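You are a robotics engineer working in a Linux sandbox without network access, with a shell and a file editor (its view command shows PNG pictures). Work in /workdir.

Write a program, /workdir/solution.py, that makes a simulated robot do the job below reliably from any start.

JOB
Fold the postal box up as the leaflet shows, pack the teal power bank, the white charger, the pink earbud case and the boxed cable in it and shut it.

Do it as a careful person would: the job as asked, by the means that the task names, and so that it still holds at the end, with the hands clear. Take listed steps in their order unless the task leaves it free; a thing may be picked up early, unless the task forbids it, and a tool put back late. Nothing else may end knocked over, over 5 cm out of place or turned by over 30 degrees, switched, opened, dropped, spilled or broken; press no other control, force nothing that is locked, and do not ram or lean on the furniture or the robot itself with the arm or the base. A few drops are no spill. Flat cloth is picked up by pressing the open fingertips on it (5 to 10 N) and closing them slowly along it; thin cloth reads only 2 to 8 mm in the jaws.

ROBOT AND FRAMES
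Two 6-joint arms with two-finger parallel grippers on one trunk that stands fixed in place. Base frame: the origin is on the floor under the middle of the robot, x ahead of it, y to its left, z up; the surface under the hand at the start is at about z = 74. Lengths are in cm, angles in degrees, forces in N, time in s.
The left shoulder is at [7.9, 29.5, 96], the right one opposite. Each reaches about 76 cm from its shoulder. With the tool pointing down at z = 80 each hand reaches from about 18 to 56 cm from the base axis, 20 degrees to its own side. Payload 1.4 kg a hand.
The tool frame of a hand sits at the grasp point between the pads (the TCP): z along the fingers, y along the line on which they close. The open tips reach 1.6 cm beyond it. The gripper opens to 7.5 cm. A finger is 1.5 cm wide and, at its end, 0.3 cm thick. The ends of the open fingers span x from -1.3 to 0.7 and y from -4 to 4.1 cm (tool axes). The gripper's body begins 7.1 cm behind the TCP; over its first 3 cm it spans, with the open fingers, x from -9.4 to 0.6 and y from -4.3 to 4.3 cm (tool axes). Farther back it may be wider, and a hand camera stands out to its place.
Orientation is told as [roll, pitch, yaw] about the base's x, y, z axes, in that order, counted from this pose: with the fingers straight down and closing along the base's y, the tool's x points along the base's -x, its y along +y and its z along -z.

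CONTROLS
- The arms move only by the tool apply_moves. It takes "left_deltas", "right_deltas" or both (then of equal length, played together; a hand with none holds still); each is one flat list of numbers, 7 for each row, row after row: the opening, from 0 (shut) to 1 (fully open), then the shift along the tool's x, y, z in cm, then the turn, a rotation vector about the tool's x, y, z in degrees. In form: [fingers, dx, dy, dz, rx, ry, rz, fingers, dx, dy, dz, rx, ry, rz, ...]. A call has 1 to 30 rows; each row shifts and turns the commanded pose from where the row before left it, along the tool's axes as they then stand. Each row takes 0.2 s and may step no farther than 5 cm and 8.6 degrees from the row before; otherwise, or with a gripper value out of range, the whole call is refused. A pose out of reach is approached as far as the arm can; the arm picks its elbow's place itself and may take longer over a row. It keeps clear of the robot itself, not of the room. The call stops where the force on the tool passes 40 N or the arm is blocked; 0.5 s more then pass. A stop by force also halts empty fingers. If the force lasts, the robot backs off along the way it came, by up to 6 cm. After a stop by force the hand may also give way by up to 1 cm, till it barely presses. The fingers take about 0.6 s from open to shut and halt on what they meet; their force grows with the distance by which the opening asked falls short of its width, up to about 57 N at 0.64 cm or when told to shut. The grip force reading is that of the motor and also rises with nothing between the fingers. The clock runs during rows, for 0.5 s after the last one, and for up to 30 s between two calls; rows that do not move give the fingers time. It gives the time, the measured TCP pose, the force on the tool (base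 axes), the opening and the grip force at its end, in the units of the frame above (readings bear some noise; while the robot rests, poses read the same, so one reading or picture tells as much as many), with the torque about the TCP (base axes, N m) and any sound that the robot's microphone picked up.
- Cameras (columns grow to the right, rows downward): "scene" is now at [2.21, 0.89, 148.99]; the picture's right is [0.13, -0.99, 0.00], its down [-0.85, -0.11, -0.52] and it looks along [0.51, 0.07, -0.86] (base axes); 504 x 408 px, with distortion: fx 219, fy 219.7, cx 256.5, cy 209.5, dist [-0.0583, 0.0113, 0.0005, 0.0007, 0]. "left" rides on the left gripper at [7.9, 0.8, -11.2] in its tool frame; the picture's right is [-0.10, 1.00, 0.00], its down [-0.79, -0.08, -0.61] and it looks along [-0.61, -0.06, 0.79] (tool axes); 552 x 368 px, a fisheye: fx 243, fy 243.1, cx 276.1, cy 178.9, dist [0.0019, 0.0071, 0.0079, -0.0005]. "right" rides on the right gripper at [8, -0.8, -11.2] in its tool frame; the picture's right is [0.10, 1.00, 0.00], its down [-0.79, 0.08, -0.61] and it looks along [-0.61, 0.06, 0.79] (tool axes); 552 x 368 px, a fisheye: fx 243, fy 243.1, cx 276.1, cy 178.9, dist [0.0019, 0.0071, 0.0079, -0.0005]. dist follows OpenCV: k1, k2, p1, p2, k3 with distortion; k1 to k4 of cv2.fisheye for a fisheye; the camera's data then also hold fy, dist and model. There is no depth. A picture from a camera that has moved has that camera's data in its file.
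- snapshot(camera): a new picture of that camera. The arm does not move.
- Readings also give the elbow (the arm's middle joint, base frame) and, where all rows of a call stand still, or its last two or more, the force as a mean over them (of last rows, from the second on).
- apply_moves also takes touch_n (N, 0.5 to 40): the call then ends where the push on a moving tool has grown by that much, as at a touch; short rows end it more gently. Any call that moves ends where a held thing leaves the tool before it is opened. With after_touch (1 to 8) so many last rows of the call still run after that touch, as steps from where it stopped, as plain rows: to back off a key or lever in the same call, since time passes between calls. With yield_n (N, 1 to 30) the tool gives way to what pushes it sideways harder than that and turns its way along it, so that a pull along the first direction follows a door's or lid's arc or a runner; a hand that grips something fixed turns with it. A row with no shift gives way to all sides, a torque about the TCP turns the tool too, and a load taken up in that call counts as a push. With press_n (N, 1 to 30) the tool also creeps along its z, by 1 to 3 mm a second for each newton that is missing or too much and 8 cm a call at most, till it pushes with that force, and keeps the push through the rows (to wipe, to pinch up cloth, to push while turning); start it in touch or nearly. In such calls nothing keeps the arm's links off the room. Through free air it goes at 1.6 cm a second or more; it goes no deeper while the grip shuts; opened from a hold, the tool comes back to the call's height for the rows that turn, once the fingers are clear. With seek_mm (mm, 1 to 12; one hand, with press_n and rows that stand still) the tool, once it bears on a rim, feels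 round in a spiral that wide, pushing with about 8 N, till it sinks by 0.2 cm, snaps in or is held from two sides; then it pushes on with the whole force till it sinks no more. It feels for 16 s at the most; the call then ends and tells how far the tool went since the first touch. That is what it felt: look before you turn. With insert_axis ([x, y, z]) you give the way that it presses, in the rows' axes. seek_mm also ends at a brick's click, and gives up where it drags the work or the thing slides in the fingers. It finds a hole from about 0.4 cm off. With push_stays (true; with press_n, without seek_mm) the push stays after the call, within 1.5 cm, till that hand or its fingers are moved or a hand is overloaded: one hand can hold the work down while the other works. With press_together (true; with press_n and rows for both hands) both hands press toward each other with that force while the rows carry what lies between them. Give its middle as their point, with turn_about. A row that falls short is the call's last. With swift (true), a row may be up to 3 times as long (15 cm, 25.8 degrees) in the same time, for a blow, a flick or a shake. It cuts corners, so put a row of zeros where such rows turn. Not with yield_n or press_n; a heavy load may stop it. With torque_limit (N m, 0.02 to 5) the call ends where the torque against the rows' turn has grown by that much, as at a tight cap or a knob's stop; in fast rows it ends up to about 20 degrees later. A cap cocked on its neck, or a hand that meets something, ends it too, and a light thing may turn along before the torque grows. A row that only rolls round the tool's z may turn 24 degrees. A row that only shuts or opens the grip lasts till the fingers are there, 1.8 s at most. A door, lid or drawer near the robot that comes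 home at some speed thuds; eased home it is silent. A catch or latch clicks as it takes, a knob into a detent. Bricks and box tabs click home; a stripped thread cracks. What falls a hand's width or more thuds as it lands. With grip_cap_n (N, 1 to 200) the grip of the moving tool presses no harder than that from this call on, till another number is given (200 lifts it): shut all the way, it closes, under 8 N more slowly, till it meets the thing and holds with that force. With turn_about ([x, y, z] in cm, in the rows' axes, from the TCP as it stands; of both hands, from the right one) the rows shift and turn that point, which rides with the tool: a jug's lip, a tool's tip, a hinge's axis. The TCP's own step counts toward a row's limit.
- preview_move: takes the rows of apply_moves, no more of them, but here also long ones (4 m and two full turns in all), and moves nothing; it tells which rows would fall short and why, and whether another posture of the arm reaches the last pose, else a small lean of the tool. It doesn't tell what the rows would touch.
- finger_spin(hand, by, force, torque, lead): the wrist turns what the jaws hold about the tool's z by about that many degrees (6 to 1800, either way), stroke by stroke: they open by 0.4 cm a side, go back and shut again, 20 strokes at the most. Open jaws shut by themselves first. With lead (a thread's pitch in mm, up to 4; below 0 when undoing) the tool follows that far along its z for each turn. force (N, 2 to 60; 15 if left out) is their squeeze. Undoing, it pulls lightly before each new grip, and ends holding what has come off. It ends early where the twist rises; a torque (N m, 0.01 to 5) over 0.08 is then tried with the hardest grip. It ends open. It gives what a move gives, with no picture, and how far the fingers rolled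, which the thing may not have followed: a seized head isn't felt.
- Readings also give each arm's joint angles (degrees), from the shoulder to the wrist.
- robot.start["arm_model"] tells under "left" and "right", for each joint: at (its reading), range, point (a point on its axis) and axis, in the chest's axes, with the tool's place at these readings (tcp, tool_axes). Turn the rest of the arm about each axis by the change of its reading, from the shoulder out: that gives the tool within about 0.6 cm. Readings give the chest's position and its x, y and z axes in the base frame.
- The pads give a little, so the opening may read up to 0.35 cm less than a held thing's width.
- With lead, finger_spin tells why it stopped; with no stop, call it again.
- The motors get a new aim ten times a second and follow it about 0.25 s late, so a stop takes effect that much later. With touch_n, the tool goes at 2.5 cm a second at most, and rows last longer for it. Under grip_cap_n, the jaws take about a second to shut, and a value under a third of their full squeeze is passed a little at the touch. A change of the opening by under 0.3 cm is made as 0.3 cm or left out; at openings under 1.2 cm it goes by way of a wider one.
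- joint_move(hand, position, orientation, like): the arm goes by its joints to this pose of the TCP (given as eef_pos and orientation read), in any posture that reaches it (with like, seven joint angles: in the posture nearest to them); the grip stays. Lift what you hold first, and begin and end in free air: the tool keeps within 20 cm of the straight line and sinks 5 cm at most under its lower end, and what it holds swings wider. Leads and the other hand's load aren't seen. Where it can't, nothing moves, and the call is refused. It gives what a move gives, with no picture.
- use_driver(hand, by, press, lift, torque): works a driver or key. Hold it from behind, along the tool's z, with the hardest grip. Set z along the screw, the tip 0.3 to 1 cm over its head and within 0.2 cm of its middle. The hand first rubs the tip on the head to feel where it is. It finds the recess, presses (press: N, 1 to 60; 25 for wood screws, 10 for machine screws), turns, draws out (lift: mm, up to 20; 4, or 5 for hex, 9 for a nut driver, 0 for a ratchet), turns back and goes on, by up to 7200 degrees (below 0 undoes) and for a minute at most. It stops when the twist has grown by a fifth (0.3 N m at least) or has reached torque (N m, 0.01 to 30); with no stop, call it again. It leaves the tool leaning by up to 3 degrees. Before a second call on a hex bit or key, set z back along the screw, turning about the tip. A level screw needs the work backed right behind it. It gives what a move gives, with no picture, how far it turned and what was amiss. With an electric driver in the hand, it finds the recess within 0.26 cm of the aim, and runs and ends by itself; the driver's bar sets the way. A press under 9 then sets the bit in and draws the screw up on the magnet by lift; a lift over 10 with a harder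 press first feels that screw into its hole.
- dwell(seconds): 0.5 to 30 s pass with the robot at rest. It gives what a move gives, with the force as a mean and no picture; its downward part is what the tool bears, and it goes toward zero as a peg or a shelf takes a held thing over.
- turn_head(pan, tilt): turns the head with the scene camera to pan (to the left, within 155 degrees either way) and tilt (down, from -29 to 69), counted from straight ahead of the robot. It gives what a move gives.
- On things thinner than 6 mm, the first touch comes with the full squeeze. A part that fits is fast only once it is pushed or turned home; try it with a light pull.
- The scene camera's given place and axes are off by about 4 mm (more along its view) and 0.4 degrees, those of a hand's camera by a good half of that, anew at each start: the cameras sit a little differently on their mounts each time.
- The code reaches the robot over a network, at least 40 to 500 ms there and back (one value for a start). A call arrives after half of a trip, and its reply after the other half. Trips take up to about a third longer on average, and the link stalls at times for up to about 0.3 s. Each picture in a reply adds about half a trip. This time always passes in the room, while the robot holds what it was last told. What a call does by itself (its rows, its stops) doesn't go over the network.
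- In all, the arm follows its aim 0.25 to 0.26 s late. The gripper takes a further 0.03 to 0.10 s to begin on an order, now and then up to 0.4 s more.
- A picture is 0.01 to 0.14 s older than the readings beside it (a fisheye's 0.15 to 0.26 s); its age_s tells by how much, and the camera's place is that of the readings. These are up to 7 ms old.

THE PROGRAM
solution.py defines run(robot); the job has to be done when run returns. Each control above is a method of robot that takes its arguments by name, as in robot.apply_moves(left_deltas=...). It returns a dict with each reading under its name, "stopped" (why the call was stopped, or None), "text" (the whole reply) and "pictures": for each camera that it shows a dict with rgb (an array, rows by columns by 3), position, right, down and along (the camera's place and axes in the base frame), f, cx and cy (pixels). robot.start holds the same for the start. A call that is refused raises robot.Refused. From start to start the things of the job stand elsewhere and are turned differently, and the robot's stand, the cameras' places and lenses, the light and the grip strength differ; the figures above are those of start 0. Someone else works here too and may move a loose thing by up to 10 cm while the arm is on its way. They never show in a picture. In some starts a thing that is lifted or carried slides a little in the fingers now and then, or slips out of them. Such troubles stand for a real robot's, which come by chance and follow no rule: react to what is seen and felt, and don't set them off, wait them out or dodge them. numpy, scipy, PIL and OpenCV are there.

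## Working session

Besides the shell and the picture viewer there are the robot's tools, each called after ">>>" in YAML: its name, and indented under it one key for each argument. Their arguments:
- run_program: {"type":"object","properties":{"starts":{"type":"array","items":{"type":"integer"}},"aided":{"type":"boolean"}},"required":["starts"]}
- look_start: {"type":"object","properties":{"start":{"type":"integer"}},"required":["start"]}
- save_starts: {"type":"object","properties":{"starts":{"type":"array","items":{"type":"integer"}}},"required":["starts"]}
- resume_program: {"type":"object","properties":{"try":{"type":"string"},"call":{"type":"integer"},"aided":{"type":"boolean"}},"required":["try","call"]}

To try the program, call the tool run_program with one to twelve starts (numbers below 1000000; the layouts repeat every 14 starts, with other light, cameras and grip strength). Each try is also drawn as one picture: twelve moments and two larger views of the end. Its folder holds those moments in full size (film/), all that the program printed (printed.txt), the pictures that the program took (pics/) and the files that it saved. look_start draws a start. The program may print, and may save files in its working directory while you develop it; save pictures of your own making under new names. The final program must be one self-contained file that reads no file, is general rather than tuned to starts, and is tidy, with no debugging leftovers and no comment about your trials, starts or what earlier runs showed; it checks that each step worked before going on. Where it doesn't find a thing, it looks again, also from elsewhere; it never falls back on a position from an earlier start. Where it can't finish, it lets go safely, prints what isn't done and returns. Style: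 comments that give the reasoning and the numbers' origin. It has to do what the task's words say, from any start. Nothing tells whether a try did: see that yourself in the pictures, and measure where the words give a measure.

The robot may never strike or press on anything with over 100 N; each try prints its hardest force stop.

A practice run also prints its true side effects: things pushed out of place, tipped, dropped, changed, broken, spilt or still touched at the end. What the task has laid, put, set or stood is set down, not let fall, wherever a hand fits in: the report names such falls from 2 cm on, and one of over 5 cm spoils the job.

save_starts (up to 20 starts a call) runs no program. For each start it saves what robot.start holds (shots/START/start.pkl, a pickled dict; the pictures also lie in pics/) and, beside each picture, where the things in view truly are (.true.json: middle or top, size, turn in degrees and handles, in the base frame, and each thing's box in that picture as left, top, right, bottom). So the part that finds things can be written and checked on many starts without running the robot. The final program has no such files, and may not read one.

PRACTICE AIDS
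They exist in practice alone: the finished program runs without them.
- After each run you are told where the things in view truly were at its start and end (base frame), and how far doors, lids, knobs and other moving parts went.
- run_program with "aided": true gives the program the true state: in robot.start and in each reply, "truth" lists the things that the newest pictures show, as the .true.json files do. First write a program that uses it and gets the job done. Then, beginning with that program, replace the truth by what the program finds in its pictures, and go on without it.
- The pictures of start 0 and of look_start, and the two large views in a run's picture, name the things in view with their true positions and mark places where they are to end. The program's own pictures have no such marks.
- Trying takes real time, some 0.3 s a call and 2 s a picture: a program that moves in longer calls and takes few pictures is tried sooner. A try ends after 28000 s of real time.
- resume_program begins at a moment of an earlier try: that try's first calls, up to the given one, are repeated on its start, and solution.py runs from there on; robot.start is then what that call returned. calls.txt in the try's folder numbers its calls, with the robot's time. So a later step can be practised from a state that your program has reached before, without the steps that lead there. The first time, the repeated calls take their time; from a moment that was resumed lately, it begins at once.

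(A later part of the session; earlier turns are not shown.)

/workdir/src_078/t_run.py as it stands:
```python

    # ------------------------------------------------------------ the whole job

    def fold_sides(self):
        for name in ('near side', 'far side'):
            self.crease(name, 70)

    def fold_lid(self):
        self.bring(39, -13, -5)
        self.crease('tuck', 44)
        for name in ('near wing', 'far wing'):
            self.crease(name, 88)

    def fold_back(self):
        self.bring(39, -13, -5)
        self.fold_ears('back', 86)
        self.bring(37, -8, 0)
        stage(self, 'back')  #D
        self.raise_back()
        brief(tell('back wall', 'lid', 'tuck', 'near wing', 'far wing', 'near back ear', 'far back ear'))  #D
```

```bash
cd /workdir && cat src/m_fold.py src/p_pack.py src/t_run.py
```

```text
    # ------------------------------------------------------------ folding up

    def finger(self, hand, blank, point, lean, opening, which=0, force=(0, 0, 0), pitch=0.):
        """A pose with the jaws along the box and the fingers leaning toward its front by `lean`,
        such that a fingertip (`which`: -1 the back one, 1 the front one) is at a point of the box."""
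        R = blank.axes() @ straddle(Y, 1, lean, -pitch)
        tip = blank.world(point)
        return (*pushing(hand, tip - R @ [0, which * opening / 2, TIP], R, tip, blank.axes() @ force), opening)

    def bring(self, x, y, yaw):
        stage(self, 'bring')  #D
        x, y = self.spot(x, y, yaw)
        for _ in range(3):
            self.inspect('near side', spread=0.1)
            if np.hypot(x - self.blank.x, y - self.blank.y) < 1.5 and abs(yaw - self.blank.yaw) < 3:
                return
            self.place(x, y, yaw); brief('p')
        self.inspect('near side', spread=0.1)

    def fold_ears(self, which, enough):
        for end in ('near', 'far'):
            name = f'{end} {which} ear'
            stage(self, name)  #D
            for tries in range(4):
                self.inspect(end + ' side', spread=0.1, inward=9)
                brief(tell(name, end + ' side'))  #D
                if self.blank.bent[name] >= enough:
                    break
                if tries == 3:
                    raise Trouble(f'the {name} does not stay in')
                spot = (6 if end == 'near' else -6, 16.5)
                self.twist(name, {end + ' side': 89}, (lambda: self.hold('left', spot, -50)) if which == 'front' else None, most=118 + 8 * tries if which == 'front' else 180)

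    def at_front(self, ahead, z, lean, opening, press=0, which=-1):
        """The left hand, leaning away from the box, with a fingertip `ahead` of the front wall's foot."""
        return self.finger('left', self.blank, [-2.5, FRONT + ahead, z], -lean, opening, which, (0, 0, -press))

    def raise_front(self, grip):
        """The right hand lifts the blank so that the left jaws get round the inner wall. As a
        loose slot they keep the three panels in line while they swing them up."""
        def slot(angle, radius=7., opening=0.9):
            return self.at_front(radius * cos(angle), CARD / 2 + radius * sin(angle), 90 - angle, opening, which=0)

        self.arms.move({'right': [grip(self.blank, 4.5)]}, step=1.5)
        lag = self.arms.settle('left', *self.at_front(12.5, 2, 60, 5, which=1))
        p, R, _ = self.at_front(7.9, 1.3, 60, 5, which=1)
        self.arms.move({'left': [(p + lag, R, 5)]}, step=1)
        state(self, 'under')  #D
        # while the sides lean outward, the ears' tips stand high enough for the wall to push them in
        self.arms.move({'right': [grip(self.blank, 0), grip(self.blank, -0.2, angle=72)]}, step=1.5)
        self.arms.move({'left': [slot(30)]}, still=3)
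        state(self, 'held')  #D
        self.arms.move({'left': [slot(angle) for angle in range(40, 91, 10)]}, step=1, still=2)
        state(self, 'up')  #D
        self.arms.move({'right': [grip(self.blank, -0.2, angle=91)]}, step=1.5)
        self.arms.move({'left': [slot(angle) for angle in range(80, 49, -10)] + [slot(50, 9, 3), slot(50, 13, 3)]}, step=1.5)
        self.blank.bent['front wall'] = 46.

    def seat_tabs(self):
        """With the left jaws astride the rolled wall, bring its tabs into the floor's slots. A pinch
        carries them there; they drop in as the jaws let go while bearing down, and click under
        a push from above. Gives whether they did."""
        at = self.at_front
        self.arms.clicks = 0
        self.arms.move({'left': [at(-2.2, 1.2, 2, 2.4)]}, step=1, still=2)
        self.arms.move({'left': [at(-1.6, 1.4, 2, 1.8)]}, step=1, still=2)
        for opening in (0.5, 0.65, 0.3):
            self.arms.move({'left': [at(-0.35, 1.9, 2, opening, which=0), at(-0.35, 1, 2, opening, 16, 0)]}, step=0.3)
            state(self, 'pinched')  #D
            self.arms.move({'left': [at(-0.35, 0.9, 2, 2.6, 10, 0)]}, still=2)
            self.arms.move({'left': [at(-0.35, 6.5, 2, 2.6, which=0)]}, step=2)
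            state(self, 'let go')  #D
            if not self.arms.clicks:
                self.arms.move({'left': [at(-0.5, 6.5, 5, 0)]}, still=2)
                self.arms.move({'left': [at(-0.5, 4.9, 5, 0, 14), at(-0.5, 6.5, 5, 0)]}, step=0.5)
                state(self, 'press')  #D
            if self.arms.clicks:
                return True
            self.arms.move({'left': [at(-0.35, 6.5, 2, 2.6, which=0)]}, still=2)
            if self.arms.move({'left': [at(-0.35, 2, 2, 2.6, which=0)]}, step=1, touch_n=15):
                break       # the wall has sprung open
        return False

    def roll_front(self):
        """The left hand rolls the wall's inner half over the ears, pinches the two halves together
        and presses the tabs into the floor, while the right hand holds the near side upright."""
        at = self.at_front
        self.arms.travel('left', *at(7, 10, 30, SPAN))
        self.align('left')
        self.arms.move({'left': [at(13, 9, 55, 5)]})
        grip = self.take_side(lean=28, v=-3)
        self.raise_front(grip)
        self.arms.move({'left': [at(9, 10, 40, SPAN)]})
        cheat(self); right = self.blank  #D
        self.look('left')
        state(self, 'looked')  #D
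        lag = self.arms.settle('left', *at(9, 6, 58, 4.3))
        self.arms.move({'left': [at(8.8 * cos(a), 8.8 * sin(a), lean, 4.3) for a, lean in ((42, 58), (55, 53), (70, 48))] + [at(1.5, 9.1, 45, 4.3)]}, step=1)
        state(self, 'up')  #D
        for step in ((0, 9.2), (-1.5, 8.9), (-2.8, 8.1), (-3.5, 6.9), (-3.4, 5.9)):
            self.arms.move({'left': [at(*step, 45, 4.3)]}, step=0.7)
            state(self, step)  #D
        for step in ((-3, 5.2, 27, 3.8), (-3.1, 4.2, 15, 3.5), (-3.1, 3.2, 5, 3.5), (-3.1, 2, 2, 3.5), (-3.1, 1.2, 2, 3.5)):
            self.arms.move({'left': [at(*step, 8)]}, step=1)
            state(self, step[:2])  #D
        self.seat_tabs()
        self.arms.move({'left': [at(6, 10, 35, SPAN)]})
        self.blank = right
        self.release_side(grip)
        cheat(self); state(self, 'free')  #D

    def fold_front(self):
        self.bring(38, -19, 6)
        self.fold_ears('front', 55)
        self.bring(39, -13, -2)
        stage(self, 'front')  #D
        self.roll_front()
        brief(tell('front wall', 'wall top', 'inner wall'), 'clicks', self.arms.clicks)  #D
        self.park('left')
        if self.blank.bent['front wall'] < 84:
            raise Trouble('the front wall does not lock')

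    def behind(self, blank, angle, lean=45., opening=0.):
        """The right hand with its front fingertip on a circle of 18 cm round the back wall's foot."""
        return self.finger('right', blank, [0, BACK - 18 * cos(angle), 18 * sin(angle)], lean, opening, 1, pitch=20)

    def raise_back(self):
        """Lift the lid by its tuck flap as far as the wrist goes, then get behind it and push
        the back wall upright. The left hand holds the floor down."""
        self.inspect('tuck', spread=0.1)
        blank, tuck = self.blank, self.blank.bent['tuck']
        foot = self.hold('left', (-2, 3.5), -25, 18)

        def grip(angle, out, opening):
            S, pivot = turn(-X * angle), np.array([0, BACK, CARD / 2])
            point = [-2.5, -29.8 - (3.4 + out) * cos(tuck), (3.4 + out) * sin(tuck)]
            return blank.world(pivot + S @ (point - pivot)), blank.axes() @ S @ straddle(Y, 1, 90 - tuck), opening

        top = max(a for a in range(40, 86, 5) if a == 40 or self.arms.ease('right', *grip(a, 0, 0)) > 6)
        self.arms.travel('right', *grip(0, 3.5, 2.5), clear=6)
        self.arms.move({'right': [grip(0, 0, 2.5)]}, step=1.5)
        self.arms.move({'right': [grip(0, 0, 0)]}, still=3)
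        self.arms.move({'right': [grip(a, 0, 0) for a in np.linspace(5, top, 12)]}, step=1.5)
        lidstate(self, top)  #D
        self.arms.move({'right': [grip(a, 0, 0) for a in np.linspace(top, 0.38 * top, 8)]}, step=1.5)
        self.arms.move({'right': [grip(0.38 * top, 0, 3)]}, still=2)
        self.arms.move({'right': [grip(0.38 * top, 4, 3)]}, step=1.5)
        lidstate(self, 'free')  #D
        self.arms.move({'right': [self.finger('right', blank, [0, BACK - r, z], lean, 0, pitch=20)
                                  for r, z, lean in ((28, 15, 30), (26, 4, 55))]})
        self.arms.move({'right': [self.behind(blank, 8, 55)]}, step=1.5)
        lidstate(self, 'under')  #D
        self.arms.move({'right': [self.behind(blank, a, max(45, 60 - a / 2)) for a in range(25, 110, 12)]}, step=1.5, still=2)
        lidstate(self, 'up')  #D
        self.arms.move({'right': [self.behind(blank, a) for a in range(97, 24, -12)]}, step=2)
        foot.rise(9)
        lidstate(self, 'rest')  #D

    def shut(self):
        """The right hand swings the lid over and ends with one finger on it and the other behind
        the back wall, so that the box can't slide while the left hand guides the tuck flap in."""
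        right = self.blank

        def lid(slope, along=5.5, ahead=0.5, lean=45, push=0):
            point = [0, BACK + ahead + along * cos(slope) - 0.14 * sin(slope), HIGH + along * sin(slope) + 0.14]
            return self.finger('right', right, point, lean, SPAN, 1, (0, 0, -push), np.interp(slope, [30, 70], [0, 20]))

        def tuck(v, z, lag=0.):
            p, R, _ = self.finger('left', self.blank, [0, v, z], -35, 0)
            return p + lag, R, 0

        self.arms.travel('left', *self.finger('left', self.blank, [0, 12, 9], -35, SPAN))
        self.look('left')
        self.arms.move({'left': [self.finger('left', self.blank, point, -55, 0) for point in ([0, 12, 5], [0, 9.4, 3])]}, step=2)
        self.arms.move({'right': [self.behind(right, 28, opening=SPAN)]}, still=2)
        self.arms.move({'right': [self.behind(right, a, opening=SPAN) for a in range(40, 101, 12)]}, step=2)
        self.arms.move({'right': [lid(72, 12, 0), lid(72, ahead=0), lid(55, ahead=0), lid(40, ahead=0)]}, step=1.5)
        self.arms.settle('right', *lid(25))
        lidstate(self, 'low')  #D
        self.arms.move({'left': [self.finger('left', self.blank, point, lean, 0) for point, lean in (([0, 13, 4], -55), ([0, 13, 11], -40))]}, step=2)
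        cheat(self); self.look('left'); lidstate(self, 'look')
        lag = self.arms.settle('left', *tuck(10.5, 12))
        self.arms.move({'left': [tuck(9, 10.2, lag), tuck(7.5, 9, lag)]}, step=0.5)
        lag = self.arms.settle('left', *tuck(6.2, 8.5), lag)
        lidstate(self, (self.blank.local(self.arms.tip('left')).round(1).tolist(), lag.round(1)))  #D
        for slope, v, z in ((20, 6.4, 7.7), (15, 6.7, 6.6), (10, 6.9, 5.8)):
            self.arms.move({'left': [tuck(v, z, lag)], 'right': [lid(slope)]}, step=0.4)
            lidstate(self, (slope, self.blank.local(self.arms.tip('left')).round(1).tolist()))  #D
        self.arms.move({'right': [lid(7, ahead=0.2)]}, step=0.4)
        lidstate(self, 7)  #D
        self.arms.move({'left': [self.finger('left', self.blank, point, -35, 0) for point in ([0, 9.5, 6.5], [0, 14, 9])]}, step=1.5)
        lidstate(self, 'left off')  #D
        self.arms.move({'right': [lid(2, ahead=0, lean=35), lid(-2, ahead=0, lean=30, push=15)]}, step=0.4, still=3)
        lidstate(self, 'pressed')  #D
        self.arms.move({'right': [lid(2, ahead=0, lean=30), lid(20, ahead=0, lean=30), lid(70, 9, -3, 30)]}, step=1)
        lidstate(self, 'off')  #D

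    # ------------------------------------------------------------ packing

    def locate(self, name):
        self.robot.snapshot(camera='scene'); t = TRUTH[name]  #D
        return np.array(t['centre']), t['yaw'] + 90  #D

    def draw_nearer(self, name, centre, yaw):
        """Hook a leaning finger over a thing's far top edge and slide it toward the shoulder."""
        (length, width, height), away = ITEMS[name][0], (centre - SHOULDER['left']) * [1, 1, 0]
        out, depth = max(((turn(Z * (yaw + a))[:, 0], width if a % 180 else length) for a in range(0, 360, 90)), key=lambda way: way[0] @ away)
        hook = centre + (height / 2 - 0.6) * Z + (depth / 2 + 1.2) * out
        poses = [(hook - TIP * R[:, 2], R) for lean in (50, 57, 64) for side in (1, -1) for R in [straddle(out, side, lean)]]
        p, R = max(poses, key=lambda pose: min(8, *(self.arms.ease('left', pose[0] + up * Z, pose[1]) for up in (0, 3))))
        far = min(16., np.linalg.norm(away) - 46)
        self.arms.travel('left', p + 3 * Z, R, 0, clear=5)
        lag = self.arms.settle('left', p + 2 * Z, R, 0)
        path = [(*pushing('left', p - d * out + lag, R, hook - d * out, -9 * Z), 0) for d in np.linspace(0, far, 5)]
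        self.arms.move({'left': [(p + lag, R, 0)] + path}, step=0.8)
        self.arms.move({'left': [(p - (far - 1) * out + 5 * Z, R, 0)]}, step=2)

    def pack_one(self, name):
        (length, width, height), (u, v, facing) = ITEMS[name]

        def over(point, heading, rise):
            """The wedge-shaped fingers fit between the walls best when pitched by 20 degrees."""
            R = turn(Z * (heading - 180)) @ turn(-Y * 20) @ DOWN
            return point + rise * Z - TIP * R[:, 2], R

        for _ in range(3):
            centre, yaw = self.locate(name)
            foot = centre - (height / 2 - 0.55) * Z
            room, heading = max((min(self.arms.ease('left', *over(foot, k, r)) for r in (0, 6)), k) for k in (yaw, yaw + 180))
            if room > 4:
                break
            self.draw_nearer(name, centre, yaw)
        a = self.arms
        a.travel('left', *over(foot, heading, 6), SPAN, clear=7)
        keep(self, name + ' above')  #D
        lag = a.settle('left', *over(foot, heading, 2.5), SPAN)
        keep(self, name + ' close')  #D
        a.settle('left', *over(foot, heading, 0), SPAN, lag)
        p, R = a.goal('left')
        a.move({'left': [(p, R, 0)]}, still=6, grip_cap_n=22)
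        a.move({'left': [(p + 3 * Z, R, 0)]}, step=1.5)
        slot, heading = self.blank.world([u, v, CARD + 0.55]), facing + self.blank.yaw
        a.travel('left', *over(slot, heading, 6.5), 0, clear=7.3)
        keep(self, name + ' over')  #D
        lag = a.settle('left', *over(slot, heading, 5.5), 0)
        a.settle('left', *over(slot, heading, 0.2), 0, lag)
        p, R = a.goal('left')
        a.move({'left': [(p, R, width + 0.7)]}, still=3)
        a.move({'left': [(p + 7 * Z, R, None)]}, step=1.5)
        a.move({'left': [(p + 7 * Z, R, SPAN)]}, grip_cap_n=200)
        keep(self, name + ' left')  #D
        log(name, self.blank.local(self.locate(name)[0])); brief(name[:4], (self.blank.local(self.locate(name)[0]) - [u, v, height / 2 + CARD]).round(1))  #D

    def pack(self):
        stage(self, 'pack')  #D
        for name in sorted(ITEMS, key=lambda name: np.linalg.norm(self.locate(name)[0] - SHOULDER['left'])):
            self.pack_one(name)

    # ------------------------------------------------------------ the whole job

    def fold_sides(self):
        self.crease('far side', 79)
        self.crease('near side', 79)

    def fold_lid(self):
        self.bring(39, -13, -5)
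        self.crease('tuck', 44)
        for name in ('near wing', 'far wing'):
            self.crease(name, 88)

    def fold_back(self):
        self.bring(39, -13, -5)
        self.fold_ears('back', 86)
        self.bring(37, -8, 0)
        stage(self, 'back')  #D
        self.raise_back()
        brief(tell('back wall', 'lid', 'tuck', 'near wing', 'far wing', 'near back ear', 'far back ear'))  #D
```

```bash
cd /workdir && cat src/y_dev.py; echo ------; cat tmp/full.py; echo ------; cat tmp/e.py; echo -----; cat tmp/o.py; echo ----; cat dev/off.py; ls dev runs | head -150
```

```text
np.set_printoptions(suppress=True, linewidth=200)
TRUTH = {}; DEV = {'n': 0, 'draw': True, 'quiet': False}
LAST = [None]
def log(*a):
    a = [x.round(1) if isinstance(x, np.ndarray) else x for x in a]
    a = [x for x in a if not (isinstance(x, str) and (x == '' or x[0] in '~(' and not DEV.get('steps', True)))]
    if DEV.get('loud', True): print(*a)
    with open('detail.txt', 'a') as f: print(*a, file=f)
def brief(*a):
    if not DEV.get('loud', True): print(*a, end=' ', flush=True)
def stage(job, name):
    savestate(job)
    log(f'== {name} call {job.robot.calls}'); brief(f"\n[{''.join(w[0] for w in name.split()) if ' ' in name else name}@{job.robot.calls}]")
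def tname(n):
    return {'tuck': 'lid flap', 'floor': ''}.get(n, n.replace('near', 'right').replace('far', 'left').replace('wing', 'lid wing'))
def tell(*names):
    return ','.join(f"{TRUTH[tname(n)]['now']:.0f}" if tname(n) in TRUTH else '?' for n in names)
def tall(tag=''):
    b = TRUTH.get('postal box')
    log('  ', tag, b and (b['centre'], round(b['yaw'] % 360 - 180), b['tilt']), {n: round(TRUTH[tname(n)]['now']) for n in PANELS if tname(n) in TRUTH and abs(TRUTH[tname(n)]['now']) > 1})
class Spy:
    def __init__(s, r): s.r = r; s.start = r.start; s.Refused = r.Refused; s.take(r.start); s.calls = 0; DEV['spy'] = s
    def take(s, rd):
        tr = rd.get('truth') or []
        for t in tr['things'] if isinstance(tr, dict) else tr: TRUTH[t['name'].replace('postal box ', '')] = t
        for l in rd.get('text', '').split('\n'):
            if 'sound' in l or 'click' in l or 'thud' in l: log('   HEARD', l[:100])
        return rd
    def __getattr__(s, k):
        def f(**kw):
            s.calls += 1
            if s.calls > DEV.get('maxcalls', 9999): brief('MAXCALLS'); raise SystemExit
            return s.take(getattr(s.r, k)(**kw))
        return f
def drawn(view, blank):
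    im = view.rgb[:, :, ::-1].astype(np.uint8).copy()
    for p, _, _ in blank.rims():
        for q in view.project(p):
            if abs(q).max() < 2000: cv2.circle(im, (int(round(q[0])), int(round(q[1]))), 0, (255, 120, 0), -1)
    keep, face, uv, ac, wd = marks(view, blank); miss, found = match(view, uv, ac, wd, 3)
    for q, m, f in zip(uv, miss, found): cv2.circle(im, (int(round(q[0])), int(round(q[1]))), 1, (0, 255, 0) if f and abs(m) < 1.5 else (0, 0, 255), -1)
    return im
def seen(cam, view, blank, share, loose=None):
    import pickle
    DEV['n'] += 1; b = TRUTH.get('postal box')
    err = (np.array([blank.x, blank.y, blank.yaw]) - [*b['centre'][:2], b['yaw'] % 360 - 180]).round(1) if b else ''
    if not DEV['quiet'] or share < 0.6:
        log(f"  v{DEV['n']} {cam[0]} {share:.2f} at {blank.x:.1f},{blank.y:.1f},{blank.yaw:.0f} err{err}", *([view.skew.round(1), view.slip.round(1)] if view.tool else []),
            *[f'{n} {blank.bent[n]:.0f}/{tell(n)}' for n in loose or {}])
    if DEV['draw']:
        cv2.imwrite(f"v{DEV['n']:03d}.jpg", drawn(view, blank))
        pickle.dump(dict(picture=small(view.picture), cam=cam, call=DEV['spy'].calls, who=callers(), tool=view.tool, opening=view.opening, skew=view.skew, slip=view.slip, mount=view.mount, blank=vars(blank), loose=loose,
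                         truth={n: TRUTH[tname(n)]['now'] for n in PANELS if tname(n) in TRUTH}, box=b), open(f"v{DEV['n']:03d}.pkl", 'wb'))
def from_truth(job):
    for c in ('scene', 'left', 'right'): job.robot.snapshot(camera=c)
    b = TRUTH['postal box']
    job.blank = Blank(*b['centre'][:2], b['yaw'] % 360 - 180, {n: TRUTH[tname(n)]['now'] if tname(n) in TRUTH else 0. for n in PANELS})

def probe(job, hand, name, crease, L, side):
    if not DEV.get('probe'): return ''
    a = job.arms; v = a.view(hand); th = TRUTH[tname(name)]['now']; out = np.array([*PANELS[name][2], 0.])
    B = Blank(job.blank.x, job.blank.y, job.blank.yaw, {n: TRUTH[tname(n)]['now'] if tname(n) in TRUTH else 0. for n in PANELS})
    B, _ = search(v, B, 3, (0,)); B, sh = fit(v, B, None, skew=2.5, reaches=(14, 9, 5, 3, 3)); DEV['n'] += 1
    p, R = v.tool[0] + v.slip, turn(v.skew) @ v.tool[1]; w = v.opening
    two = lambda q: np.array([(B.local(q) - [*crease, 0]) @ out, B.local(q)[2]])
    A, Bt = two(p + R @ [0, -side * w / 2, TIP]), two(p + R @ [0, side * w / 2, TIP]); e = unit(Bt - A)
    E = np.array([L * cos(th) + .135 * sin(th), .135 + L * sin(th) - .135 * cos(th)]) - Bt
    rd = np.degrees(np.arcsin(side * a.true(hand)[1][2, 1])); cm = np.degrees(np.arcsin(side * a.goal(hand)[1][2, 1]))
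    lag = B.axes().T @ (a.read(hand)[0] - a.aimed[hand][0])
    return f"\n        p{DEV['n']} {sh:.2f} th{th:.0f} A{A.round(2)} roll {np.degrees(np.arctan2(e[1], e[0])):.1f} read {rd:.1f} cmd {cm:.1f} edge pen {E @ e:.2f} up {E @ [-e[1], e[0]]:.2f} lag {lag @ out:.2f},{lag[2]:.2f} box {B.x:.2f}"
REC = []
def record(a, hands):
    for h in hands:
        if not a.reply['stopped']: REC.append((h, a.aimed[h], a.read(h), a.get(h, 'joint angles'), a.get(h, 'ft_force'), a.get(h, 'ft_torque')))
def dump():
    import pickle; pickle.dump(REC, open('rec.pkl', 'wb'))
NOTE = []
def note(foot):
    a, h = foot.arms, foot.hand
    if not DEV.get('steps', True): NOTE.append(''); return
    a.robot.snapshot(camera=h)
    NOTE.append(f"r{foot.roll:.0f}:{tell(*DEV['flap'].split(','))} S{foot.squeeze():.0f} w{a.get(h, 'gripper_width'):.1f}" + (f" N{foot.felt():.0f}" if abs(foot.felt() - foot.push) > 4 else ''))
def cheat(job):
    job.robot.snapshot(camera='right'); job.robot.snapshot(camera='scene')
    for n in PANELS:
        if tname(n) in TRUTH: job.blank.bent[n] = TRUTH[tname(n)]['now']

def stopnote(t):
    import inspect
    if 'as much as' in t: return
    who = '<'.join(f.function for f in inspect.stack()[2:5])
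    t = t.replace('out of reach, approached as far as the arm can', 'OOR').replace('(1 is at the shoulder)', '').replace('the force on the tool passed its limit at', 'force').split('(the readings')[0]
    log('   STOP', who + ' ' + t[:110]); brief('STOP', who.split('<')[0], t.split('the arm ')[-1].replace('would meet the ', '')[:22] if 'OOR' in t else t[-28:]); DEV['stops'] = DEV.get('stops', 0) + 1
    if DEV['stops'] > DEV.get('maxstops', 2): log(*NOTE); raise SystemExit

def resumed(robot, run=None, call=None):
    job = Job(Spy(robot)); from_truth(job); DEV.update(quiet=True)
    job.robot.calls += call
    d = [d for d in STATES if d['calls'] <= call][-1]
    job.edge, job.tray = d['edge'], np.array(d['tray']); a = job.arms
    for h in SHOULDER: a.skew[h], a.slip[h], a.mounts[h] = np.array(d['skew'][h]), np.array(d['slip'][h]), [np.array(m) for m in d['mount'][h]]
    job.blank.bent = {**d['bent']}; cheat(job)
    return job
def savestate(job):
    import json; a = job.arms
    if job.edge is None: return
    with open('states.txt', 'a') as f: print(json.dumps(dict(calls=job.robot.calls, edge=job.edge, tray=job.tray[::3].round(1).tolist(), bent={k: round(float(v)) for k, v in job.blank.bent.items()},
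        skew={h: a.skew[h].round(2).tolist() for h in SHOULDER}, slip={h: a.slip[h].round(2).tolist() for h in SHOULDER}, mount={h: [np.median(a.mounts[h], axis=0).round(2).tolist()] if a.mounts[h] else [] for h in SHOULDER})), file=f)
def state(job, tag=''):
    job.robot.snapshot(camera='left'); job.robot.snapshot(camera='right'); a = job.arms
    p, R = a.true('left'); t = job.blank.local(p + R @ [0, -a.get('left', 'gripper_width') / 2, TIP]) - [0, 8.64, 0]
    log(tag, tell('front wall', 'wall top', 'inner wall'), tabat(), '|', tell('near side', 'far side'), '|', tell('near front ear', 'far front ear'), t[1:].round(1), a.get('left', 'ft_force').round(), f"w{a.get('left', 'gripper_width'):.1f} g{a.get('left', 'grip_force'):.0f}", *([TRUTH['postal box']['centre'][:2], TRUTH['postal box']['tilt']] if DEV.get('box') != (str(TRUTH['postal box']['centre'][:2]), TRUTH['postal box']['tilt']) else []))
    DEV['box'] = str(TRUTH['postal box']['centre'][:2]), TRUTH['postal box']['tilt']

def lidstate(job, tag=''):
    for c in ('scene', 'left', 'right'): job.robot.snapshot(camera=c)
    b = TRUTH['postal box']; a = job.arms
    log(tag, tell('back wall', 'lid', 'tuck'), '|', tell('near wing', 'far wing'), '|', tell('near back ear', 'far back ear'), a.get('right', 'ft_force').round(), a.get('left', 'ft_force').round(), b['centre'][:2], round(b['yaw'] % 360 - 180), b['tilt'] or '')
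def keep(job, tag):
    import pickle
    v = job.arms.view('left'); DEV['n'] += 1
    pickle.dump(dict(picture=small(v.picture), tool=v.tool, opening=v.opening, skew=v.skew, slip=v.slip, mount=v.mount, tag=tag, truth=dict(TRUTH), blank=vars(job.blank)), open(f"i{DEV['n']:03d}.pkl", 'wb'))

def small(p):
    return {**p, 'rgb': cv2.imencode('.png', np.asarray(p['rgb'], np.uint8))[1]}
def callers():
    import inspect
    return [f.function for f in inspect.stack()[2:7]]

def tabat():
    f, a, b = (TRUTH[n]['now'] for n in ('front wall', 'wall top', 'inner wall'))
    return f"tab {4.8 * cos(f) + .68 * cos(f + a) + 4.83 * cos(f + a + b):.2f}" if a + b > 150 else ''
------
def run(robot):
    DEV.update(loud=False, steps=False, quiet=False, maxstops=6)
    job = Job(Spy(robot))
    try:
        job.survey(); brief(f'edge {job.edge}')
        job.fold_sides(); job.fold_front(); job.fold_lid(); job.fold_back(); job.pack()
        stage(job, 'shut'); job.shut(); job.park('left', 'right'); lidstate(job); brief(tell('back wall', 'lid', 'tuck'))
    except Trouble as e:
        brief('TROUBLE', e)
------
def run(robot):
    DEV.update(loud=True, steps=False, maxstops=4, maxcalls=CALL + 200)
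    job = resumed(robot, call=CALL); DEV['quiet'] = False
    job.blank = Blank(39.2, -14.0, -3, job.blank.bent); job.arms.skew['left'] = np.array([-.4, -.2, -4.5]); job.arms.slip['left'] = np.array([0, .9, .3])
    print(job.seat_tabs())
-----
exec(open('/workdir/dev/off.py').read())
DEV.update(dry=True, loud=False)
import os; os.chdir('/tmp')
bent=dict.fromkeys(PANELS,0.); bent.update({'near side':90,'far side':90,'front wall':90,'wall top':85,'inner wall':95,'near front ear':90,'far front ear':90})
for bx in [(x,y,w) for x in (37,40) for y in (-7,-12) for w in (0,-10,-20,-30)]:
    B=Blank(*bx,bent); job=fake(B)
    L=job.at_front(-.35,2.5,0,0,which=0)
    out=[round(ease('left',*L[:2]))]
    for n in ('near back ear','far back ear'): out+=[job.twist(n,118),job.hem(n,1)]
    B.bent['back wall']=48
    for n in ('near wing','far wing'): out+=[job.twist(n,125),job.hem(n,1)]
    out+=[job.twist('tuck',100)]
    print(bx,*[str(o).replace(' ','') for o in out])
----
import glob
exec(''.join(open(f).read() for f in sorted(glob.glob('/workdir/src/*.py'))))
np.set_printoptions(suppress=True,precision=1,linewidth=200,legacy='1.25')
def fake(B):
    job=Job.__new__(Job); a=Arms.__new__(Arms); job.arms=a; job.blank=B
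    a.skew={h:np.zeros(3) for h in SHOULDER}; a.slip={h:np.zeros(3) for h in SHOULDER}; return job
dev:
cam.py
crop.py
dims.py
e_front.py
e_preview.py
e_twohand.py
ear.py
kin.py
l_sweep.py
lay.py
lib0.py
lib1.py
lib2.py
off.py
reach1.py
rect.py
refit.py
selfc.pkl
selfc.py
sheet.py
stiff.py
tsee.py

runs:
002_start0
003_start0
004_start0
005_start0
006_start0
007_start0
008_start0
009_start0
010_start0
011_start0
012_start0
013_start0
014_start0
015_start0
016_start0
017_start0
018_start0
019_start0
020_start0
021_start0
022_start0
023_start0
024_start0
025_start0
026_start0
027_start0
028_start0
029_start0
030_start0
031_start0
031_start4
031_start9
032_start0
033_start0
034_start0
035_start0
036_start0
037_start0
038_start0
039_start0
040_start0
041_start0
042_start0
043_start0
044_start0
045_start0
046_start0
047_start0
048_start0
049_start0
050_start0
051_start0
052_start0
053_start0
054_start0
055_start0
056_start0
057_start0
058_start0
059_start0
060_start0
061_start0
062_start0
063_start0
064_start0
065_start0
066_start0
067_start0
068_start0
069_start0
070_start0
071_start0
072_start0
073_start0
074_start0
075_start0
076_start0
077_start0
078_start0
078_start2
078_start6
079_start0
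079_start13
079_start2
079_start5
079_start6
079_start9
080_start0
080_start13
080_start2
080_start6
081_start0
081_start13
081_start2
081_start5
081_start6
081_start9
082_start0
082_start11
082_start2
082_start6
082_start8
082_start9
083_start9
084_start0
084_start2
084_start6
084_start9
085_start9
086_start9
087_start9
088_start9
089_start9
```

```bash
cd /workdir && ls tmp pics runs/089_start9 runs/089_start9/film | head -150; tail -5 runs/089_start9/calls.txt; cat runs/089_start9/printed.txt; nproc; free -g
```

```text
pics:

runs/089_start9:
calls.txt
detail.txt
film
film.png
pics
printed.txt
solution.py

runs/089_start9/film:
00_506s.png
01_506s.png
02_506s.png
03_506s.png
04_506s.png
05_506s.png
06_507s.png
07_507s.png
08_507s.png
09_507s.png
10_525s.png
11_525s.png

tmp:
a.py
all0.png
all1.png
d_old.py
d_old2.py
e.py
ear.py
full.py
l1.png
l2.png
m.png
o.png
o.py
r.py
s.png
s084.png
s087.png
s0_left.png
s0_right.png
s0_scene.png
sw.py
t.py
501 520.3 s apply_moves
502 521.5 s apply_moves
503 524.6 s apply_moves
504 524.8 s snapshot
505 525.0 s snapshot
pinched 90,72,108 tab -0.63 | 91,88 | 90,90 [-0.8  1. ] [-3.  1.  6.] w0.8 g40 [39.3, -13.7] 0
slid 12 90,72,108 tab -0.63 | 91,88 | 90,90 [-0.8  1. ] [ 2. -3. 12.] w0.8 g40
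eased 90,72,108 tab -0.63 | 91,88 | 90,90 [-0.8  1. ] [-0.  0. 12.] w0.8 g41
   HEARD heard: click, click
press 90,82,98 tab -0.76 | 91,89 | 90,90 [-0.4  6.2] [-0.  0. -1.] w0.0 g46
True
2
               total        used        free      shared  buff/cache   available
Mem:               3           0           3           0           0           3
Swap:              0           0           0
```

View /workdir/runs/089_start9/film/11_525s.png

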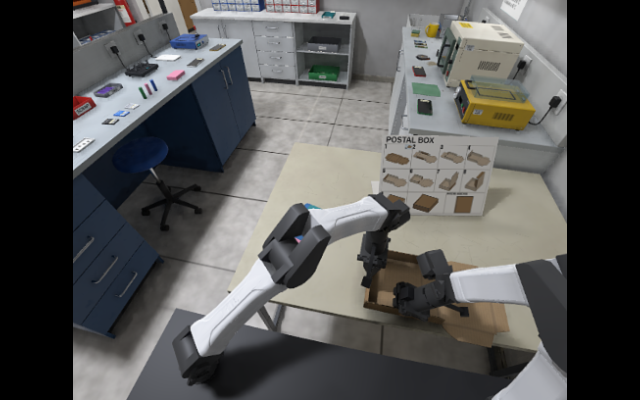

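View /workdir/start0/pics/000_scene.png

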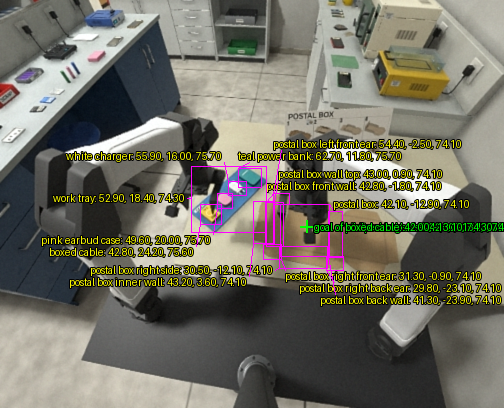

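```bash
cd /workdir && cat runs/087_start9/states.txt | cut -c1-200; cat runs/084_start9/states.txt | cut -c1-100; cat runs/084_start9/printed.txt; ls runs/087_start9 runs/088_start9
```

```text
{"calls": 420, "edge": 27.25, "tray": [[32.8, 17.8], [43.3, 29.2], [65.6, 15.6], [42.3, 14.9], [36.7, 30.2]], "bent": {"floor": 0, "front wall": 0, "wall top": 0, "inner wall": 0, "back wall": 0, "lid
{"calls": 521, "edge": 27.25, "tray": [[32.8, 17.8], [43.3, 29.2], [65.6, 15.6], [42.3, 14.9], [36.7, 30.2]], "bent": {"floor": 0, "front wall": 90, "wall top": 70, "inner wall": 106, "back wall": 0, 
{"calls": 11, "edge": 27.25, "tray": [[32.79999923706055, 17.799999237060547], [37.0, 31.20000076293
{"calls": 157, "edge": 27.25, "tray": [[32.79999923706055, 17.799999237060547], [37.0, 31.2000007629
{"calls": 195, "edge": 27.25, "tray": [[32.79999923706055, 17.799999237060547], [37.0, 31.2000007629
{"calls": 326, "edge": 27.25, "tray": [[32.79999923706055, 17.799999237060547], [37.0, 31.2000007629
{"calls": 343, "edge": 27.25, "tray": [[32.79999923706055, 17.799999237060547], [37.0, 31.2000007629
{"calls": 372, "edge": 27.25, "tray": [[32.79999923706055, 17.799999237060547], [37.0, 31.2000007629
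{"calls": 400, "edge": 27.25, "tray": [[32.79999923706055, 17.799999237060547], [37.0, 31.2000007629
edge 27.25 
[fs@11] 9 20 37 75 78 
[sweep@157] STOP settle robot's body; short by STOP slip_under robot's body; short by STOP sweep_near_side robot's body; short by STOP sweep_near_side robot's body; short by STOP sweep_near_side robot's body; short by 0,0,78 
[ns@195] 11 36 76 78 
[bring@326] p 
[nfe@343] -0,78 STOP travel other arm; short by 3. 83,78 
[ffe@372] -1,77 78,78 
[front@400] 51,96,-0 clicks 0 TROUBLE the front wall does not lock runs/087_start9:
calls.txt
detail.txt
film
film.png
pics
printed.txt
solution.py
states.txt
v001.jpg
v001.pkl
v002.jpg
v002.pkl

runs/088_start9:
calls.txt
detail.txt
film
film.png
pics
printed.txt
solution.py
```

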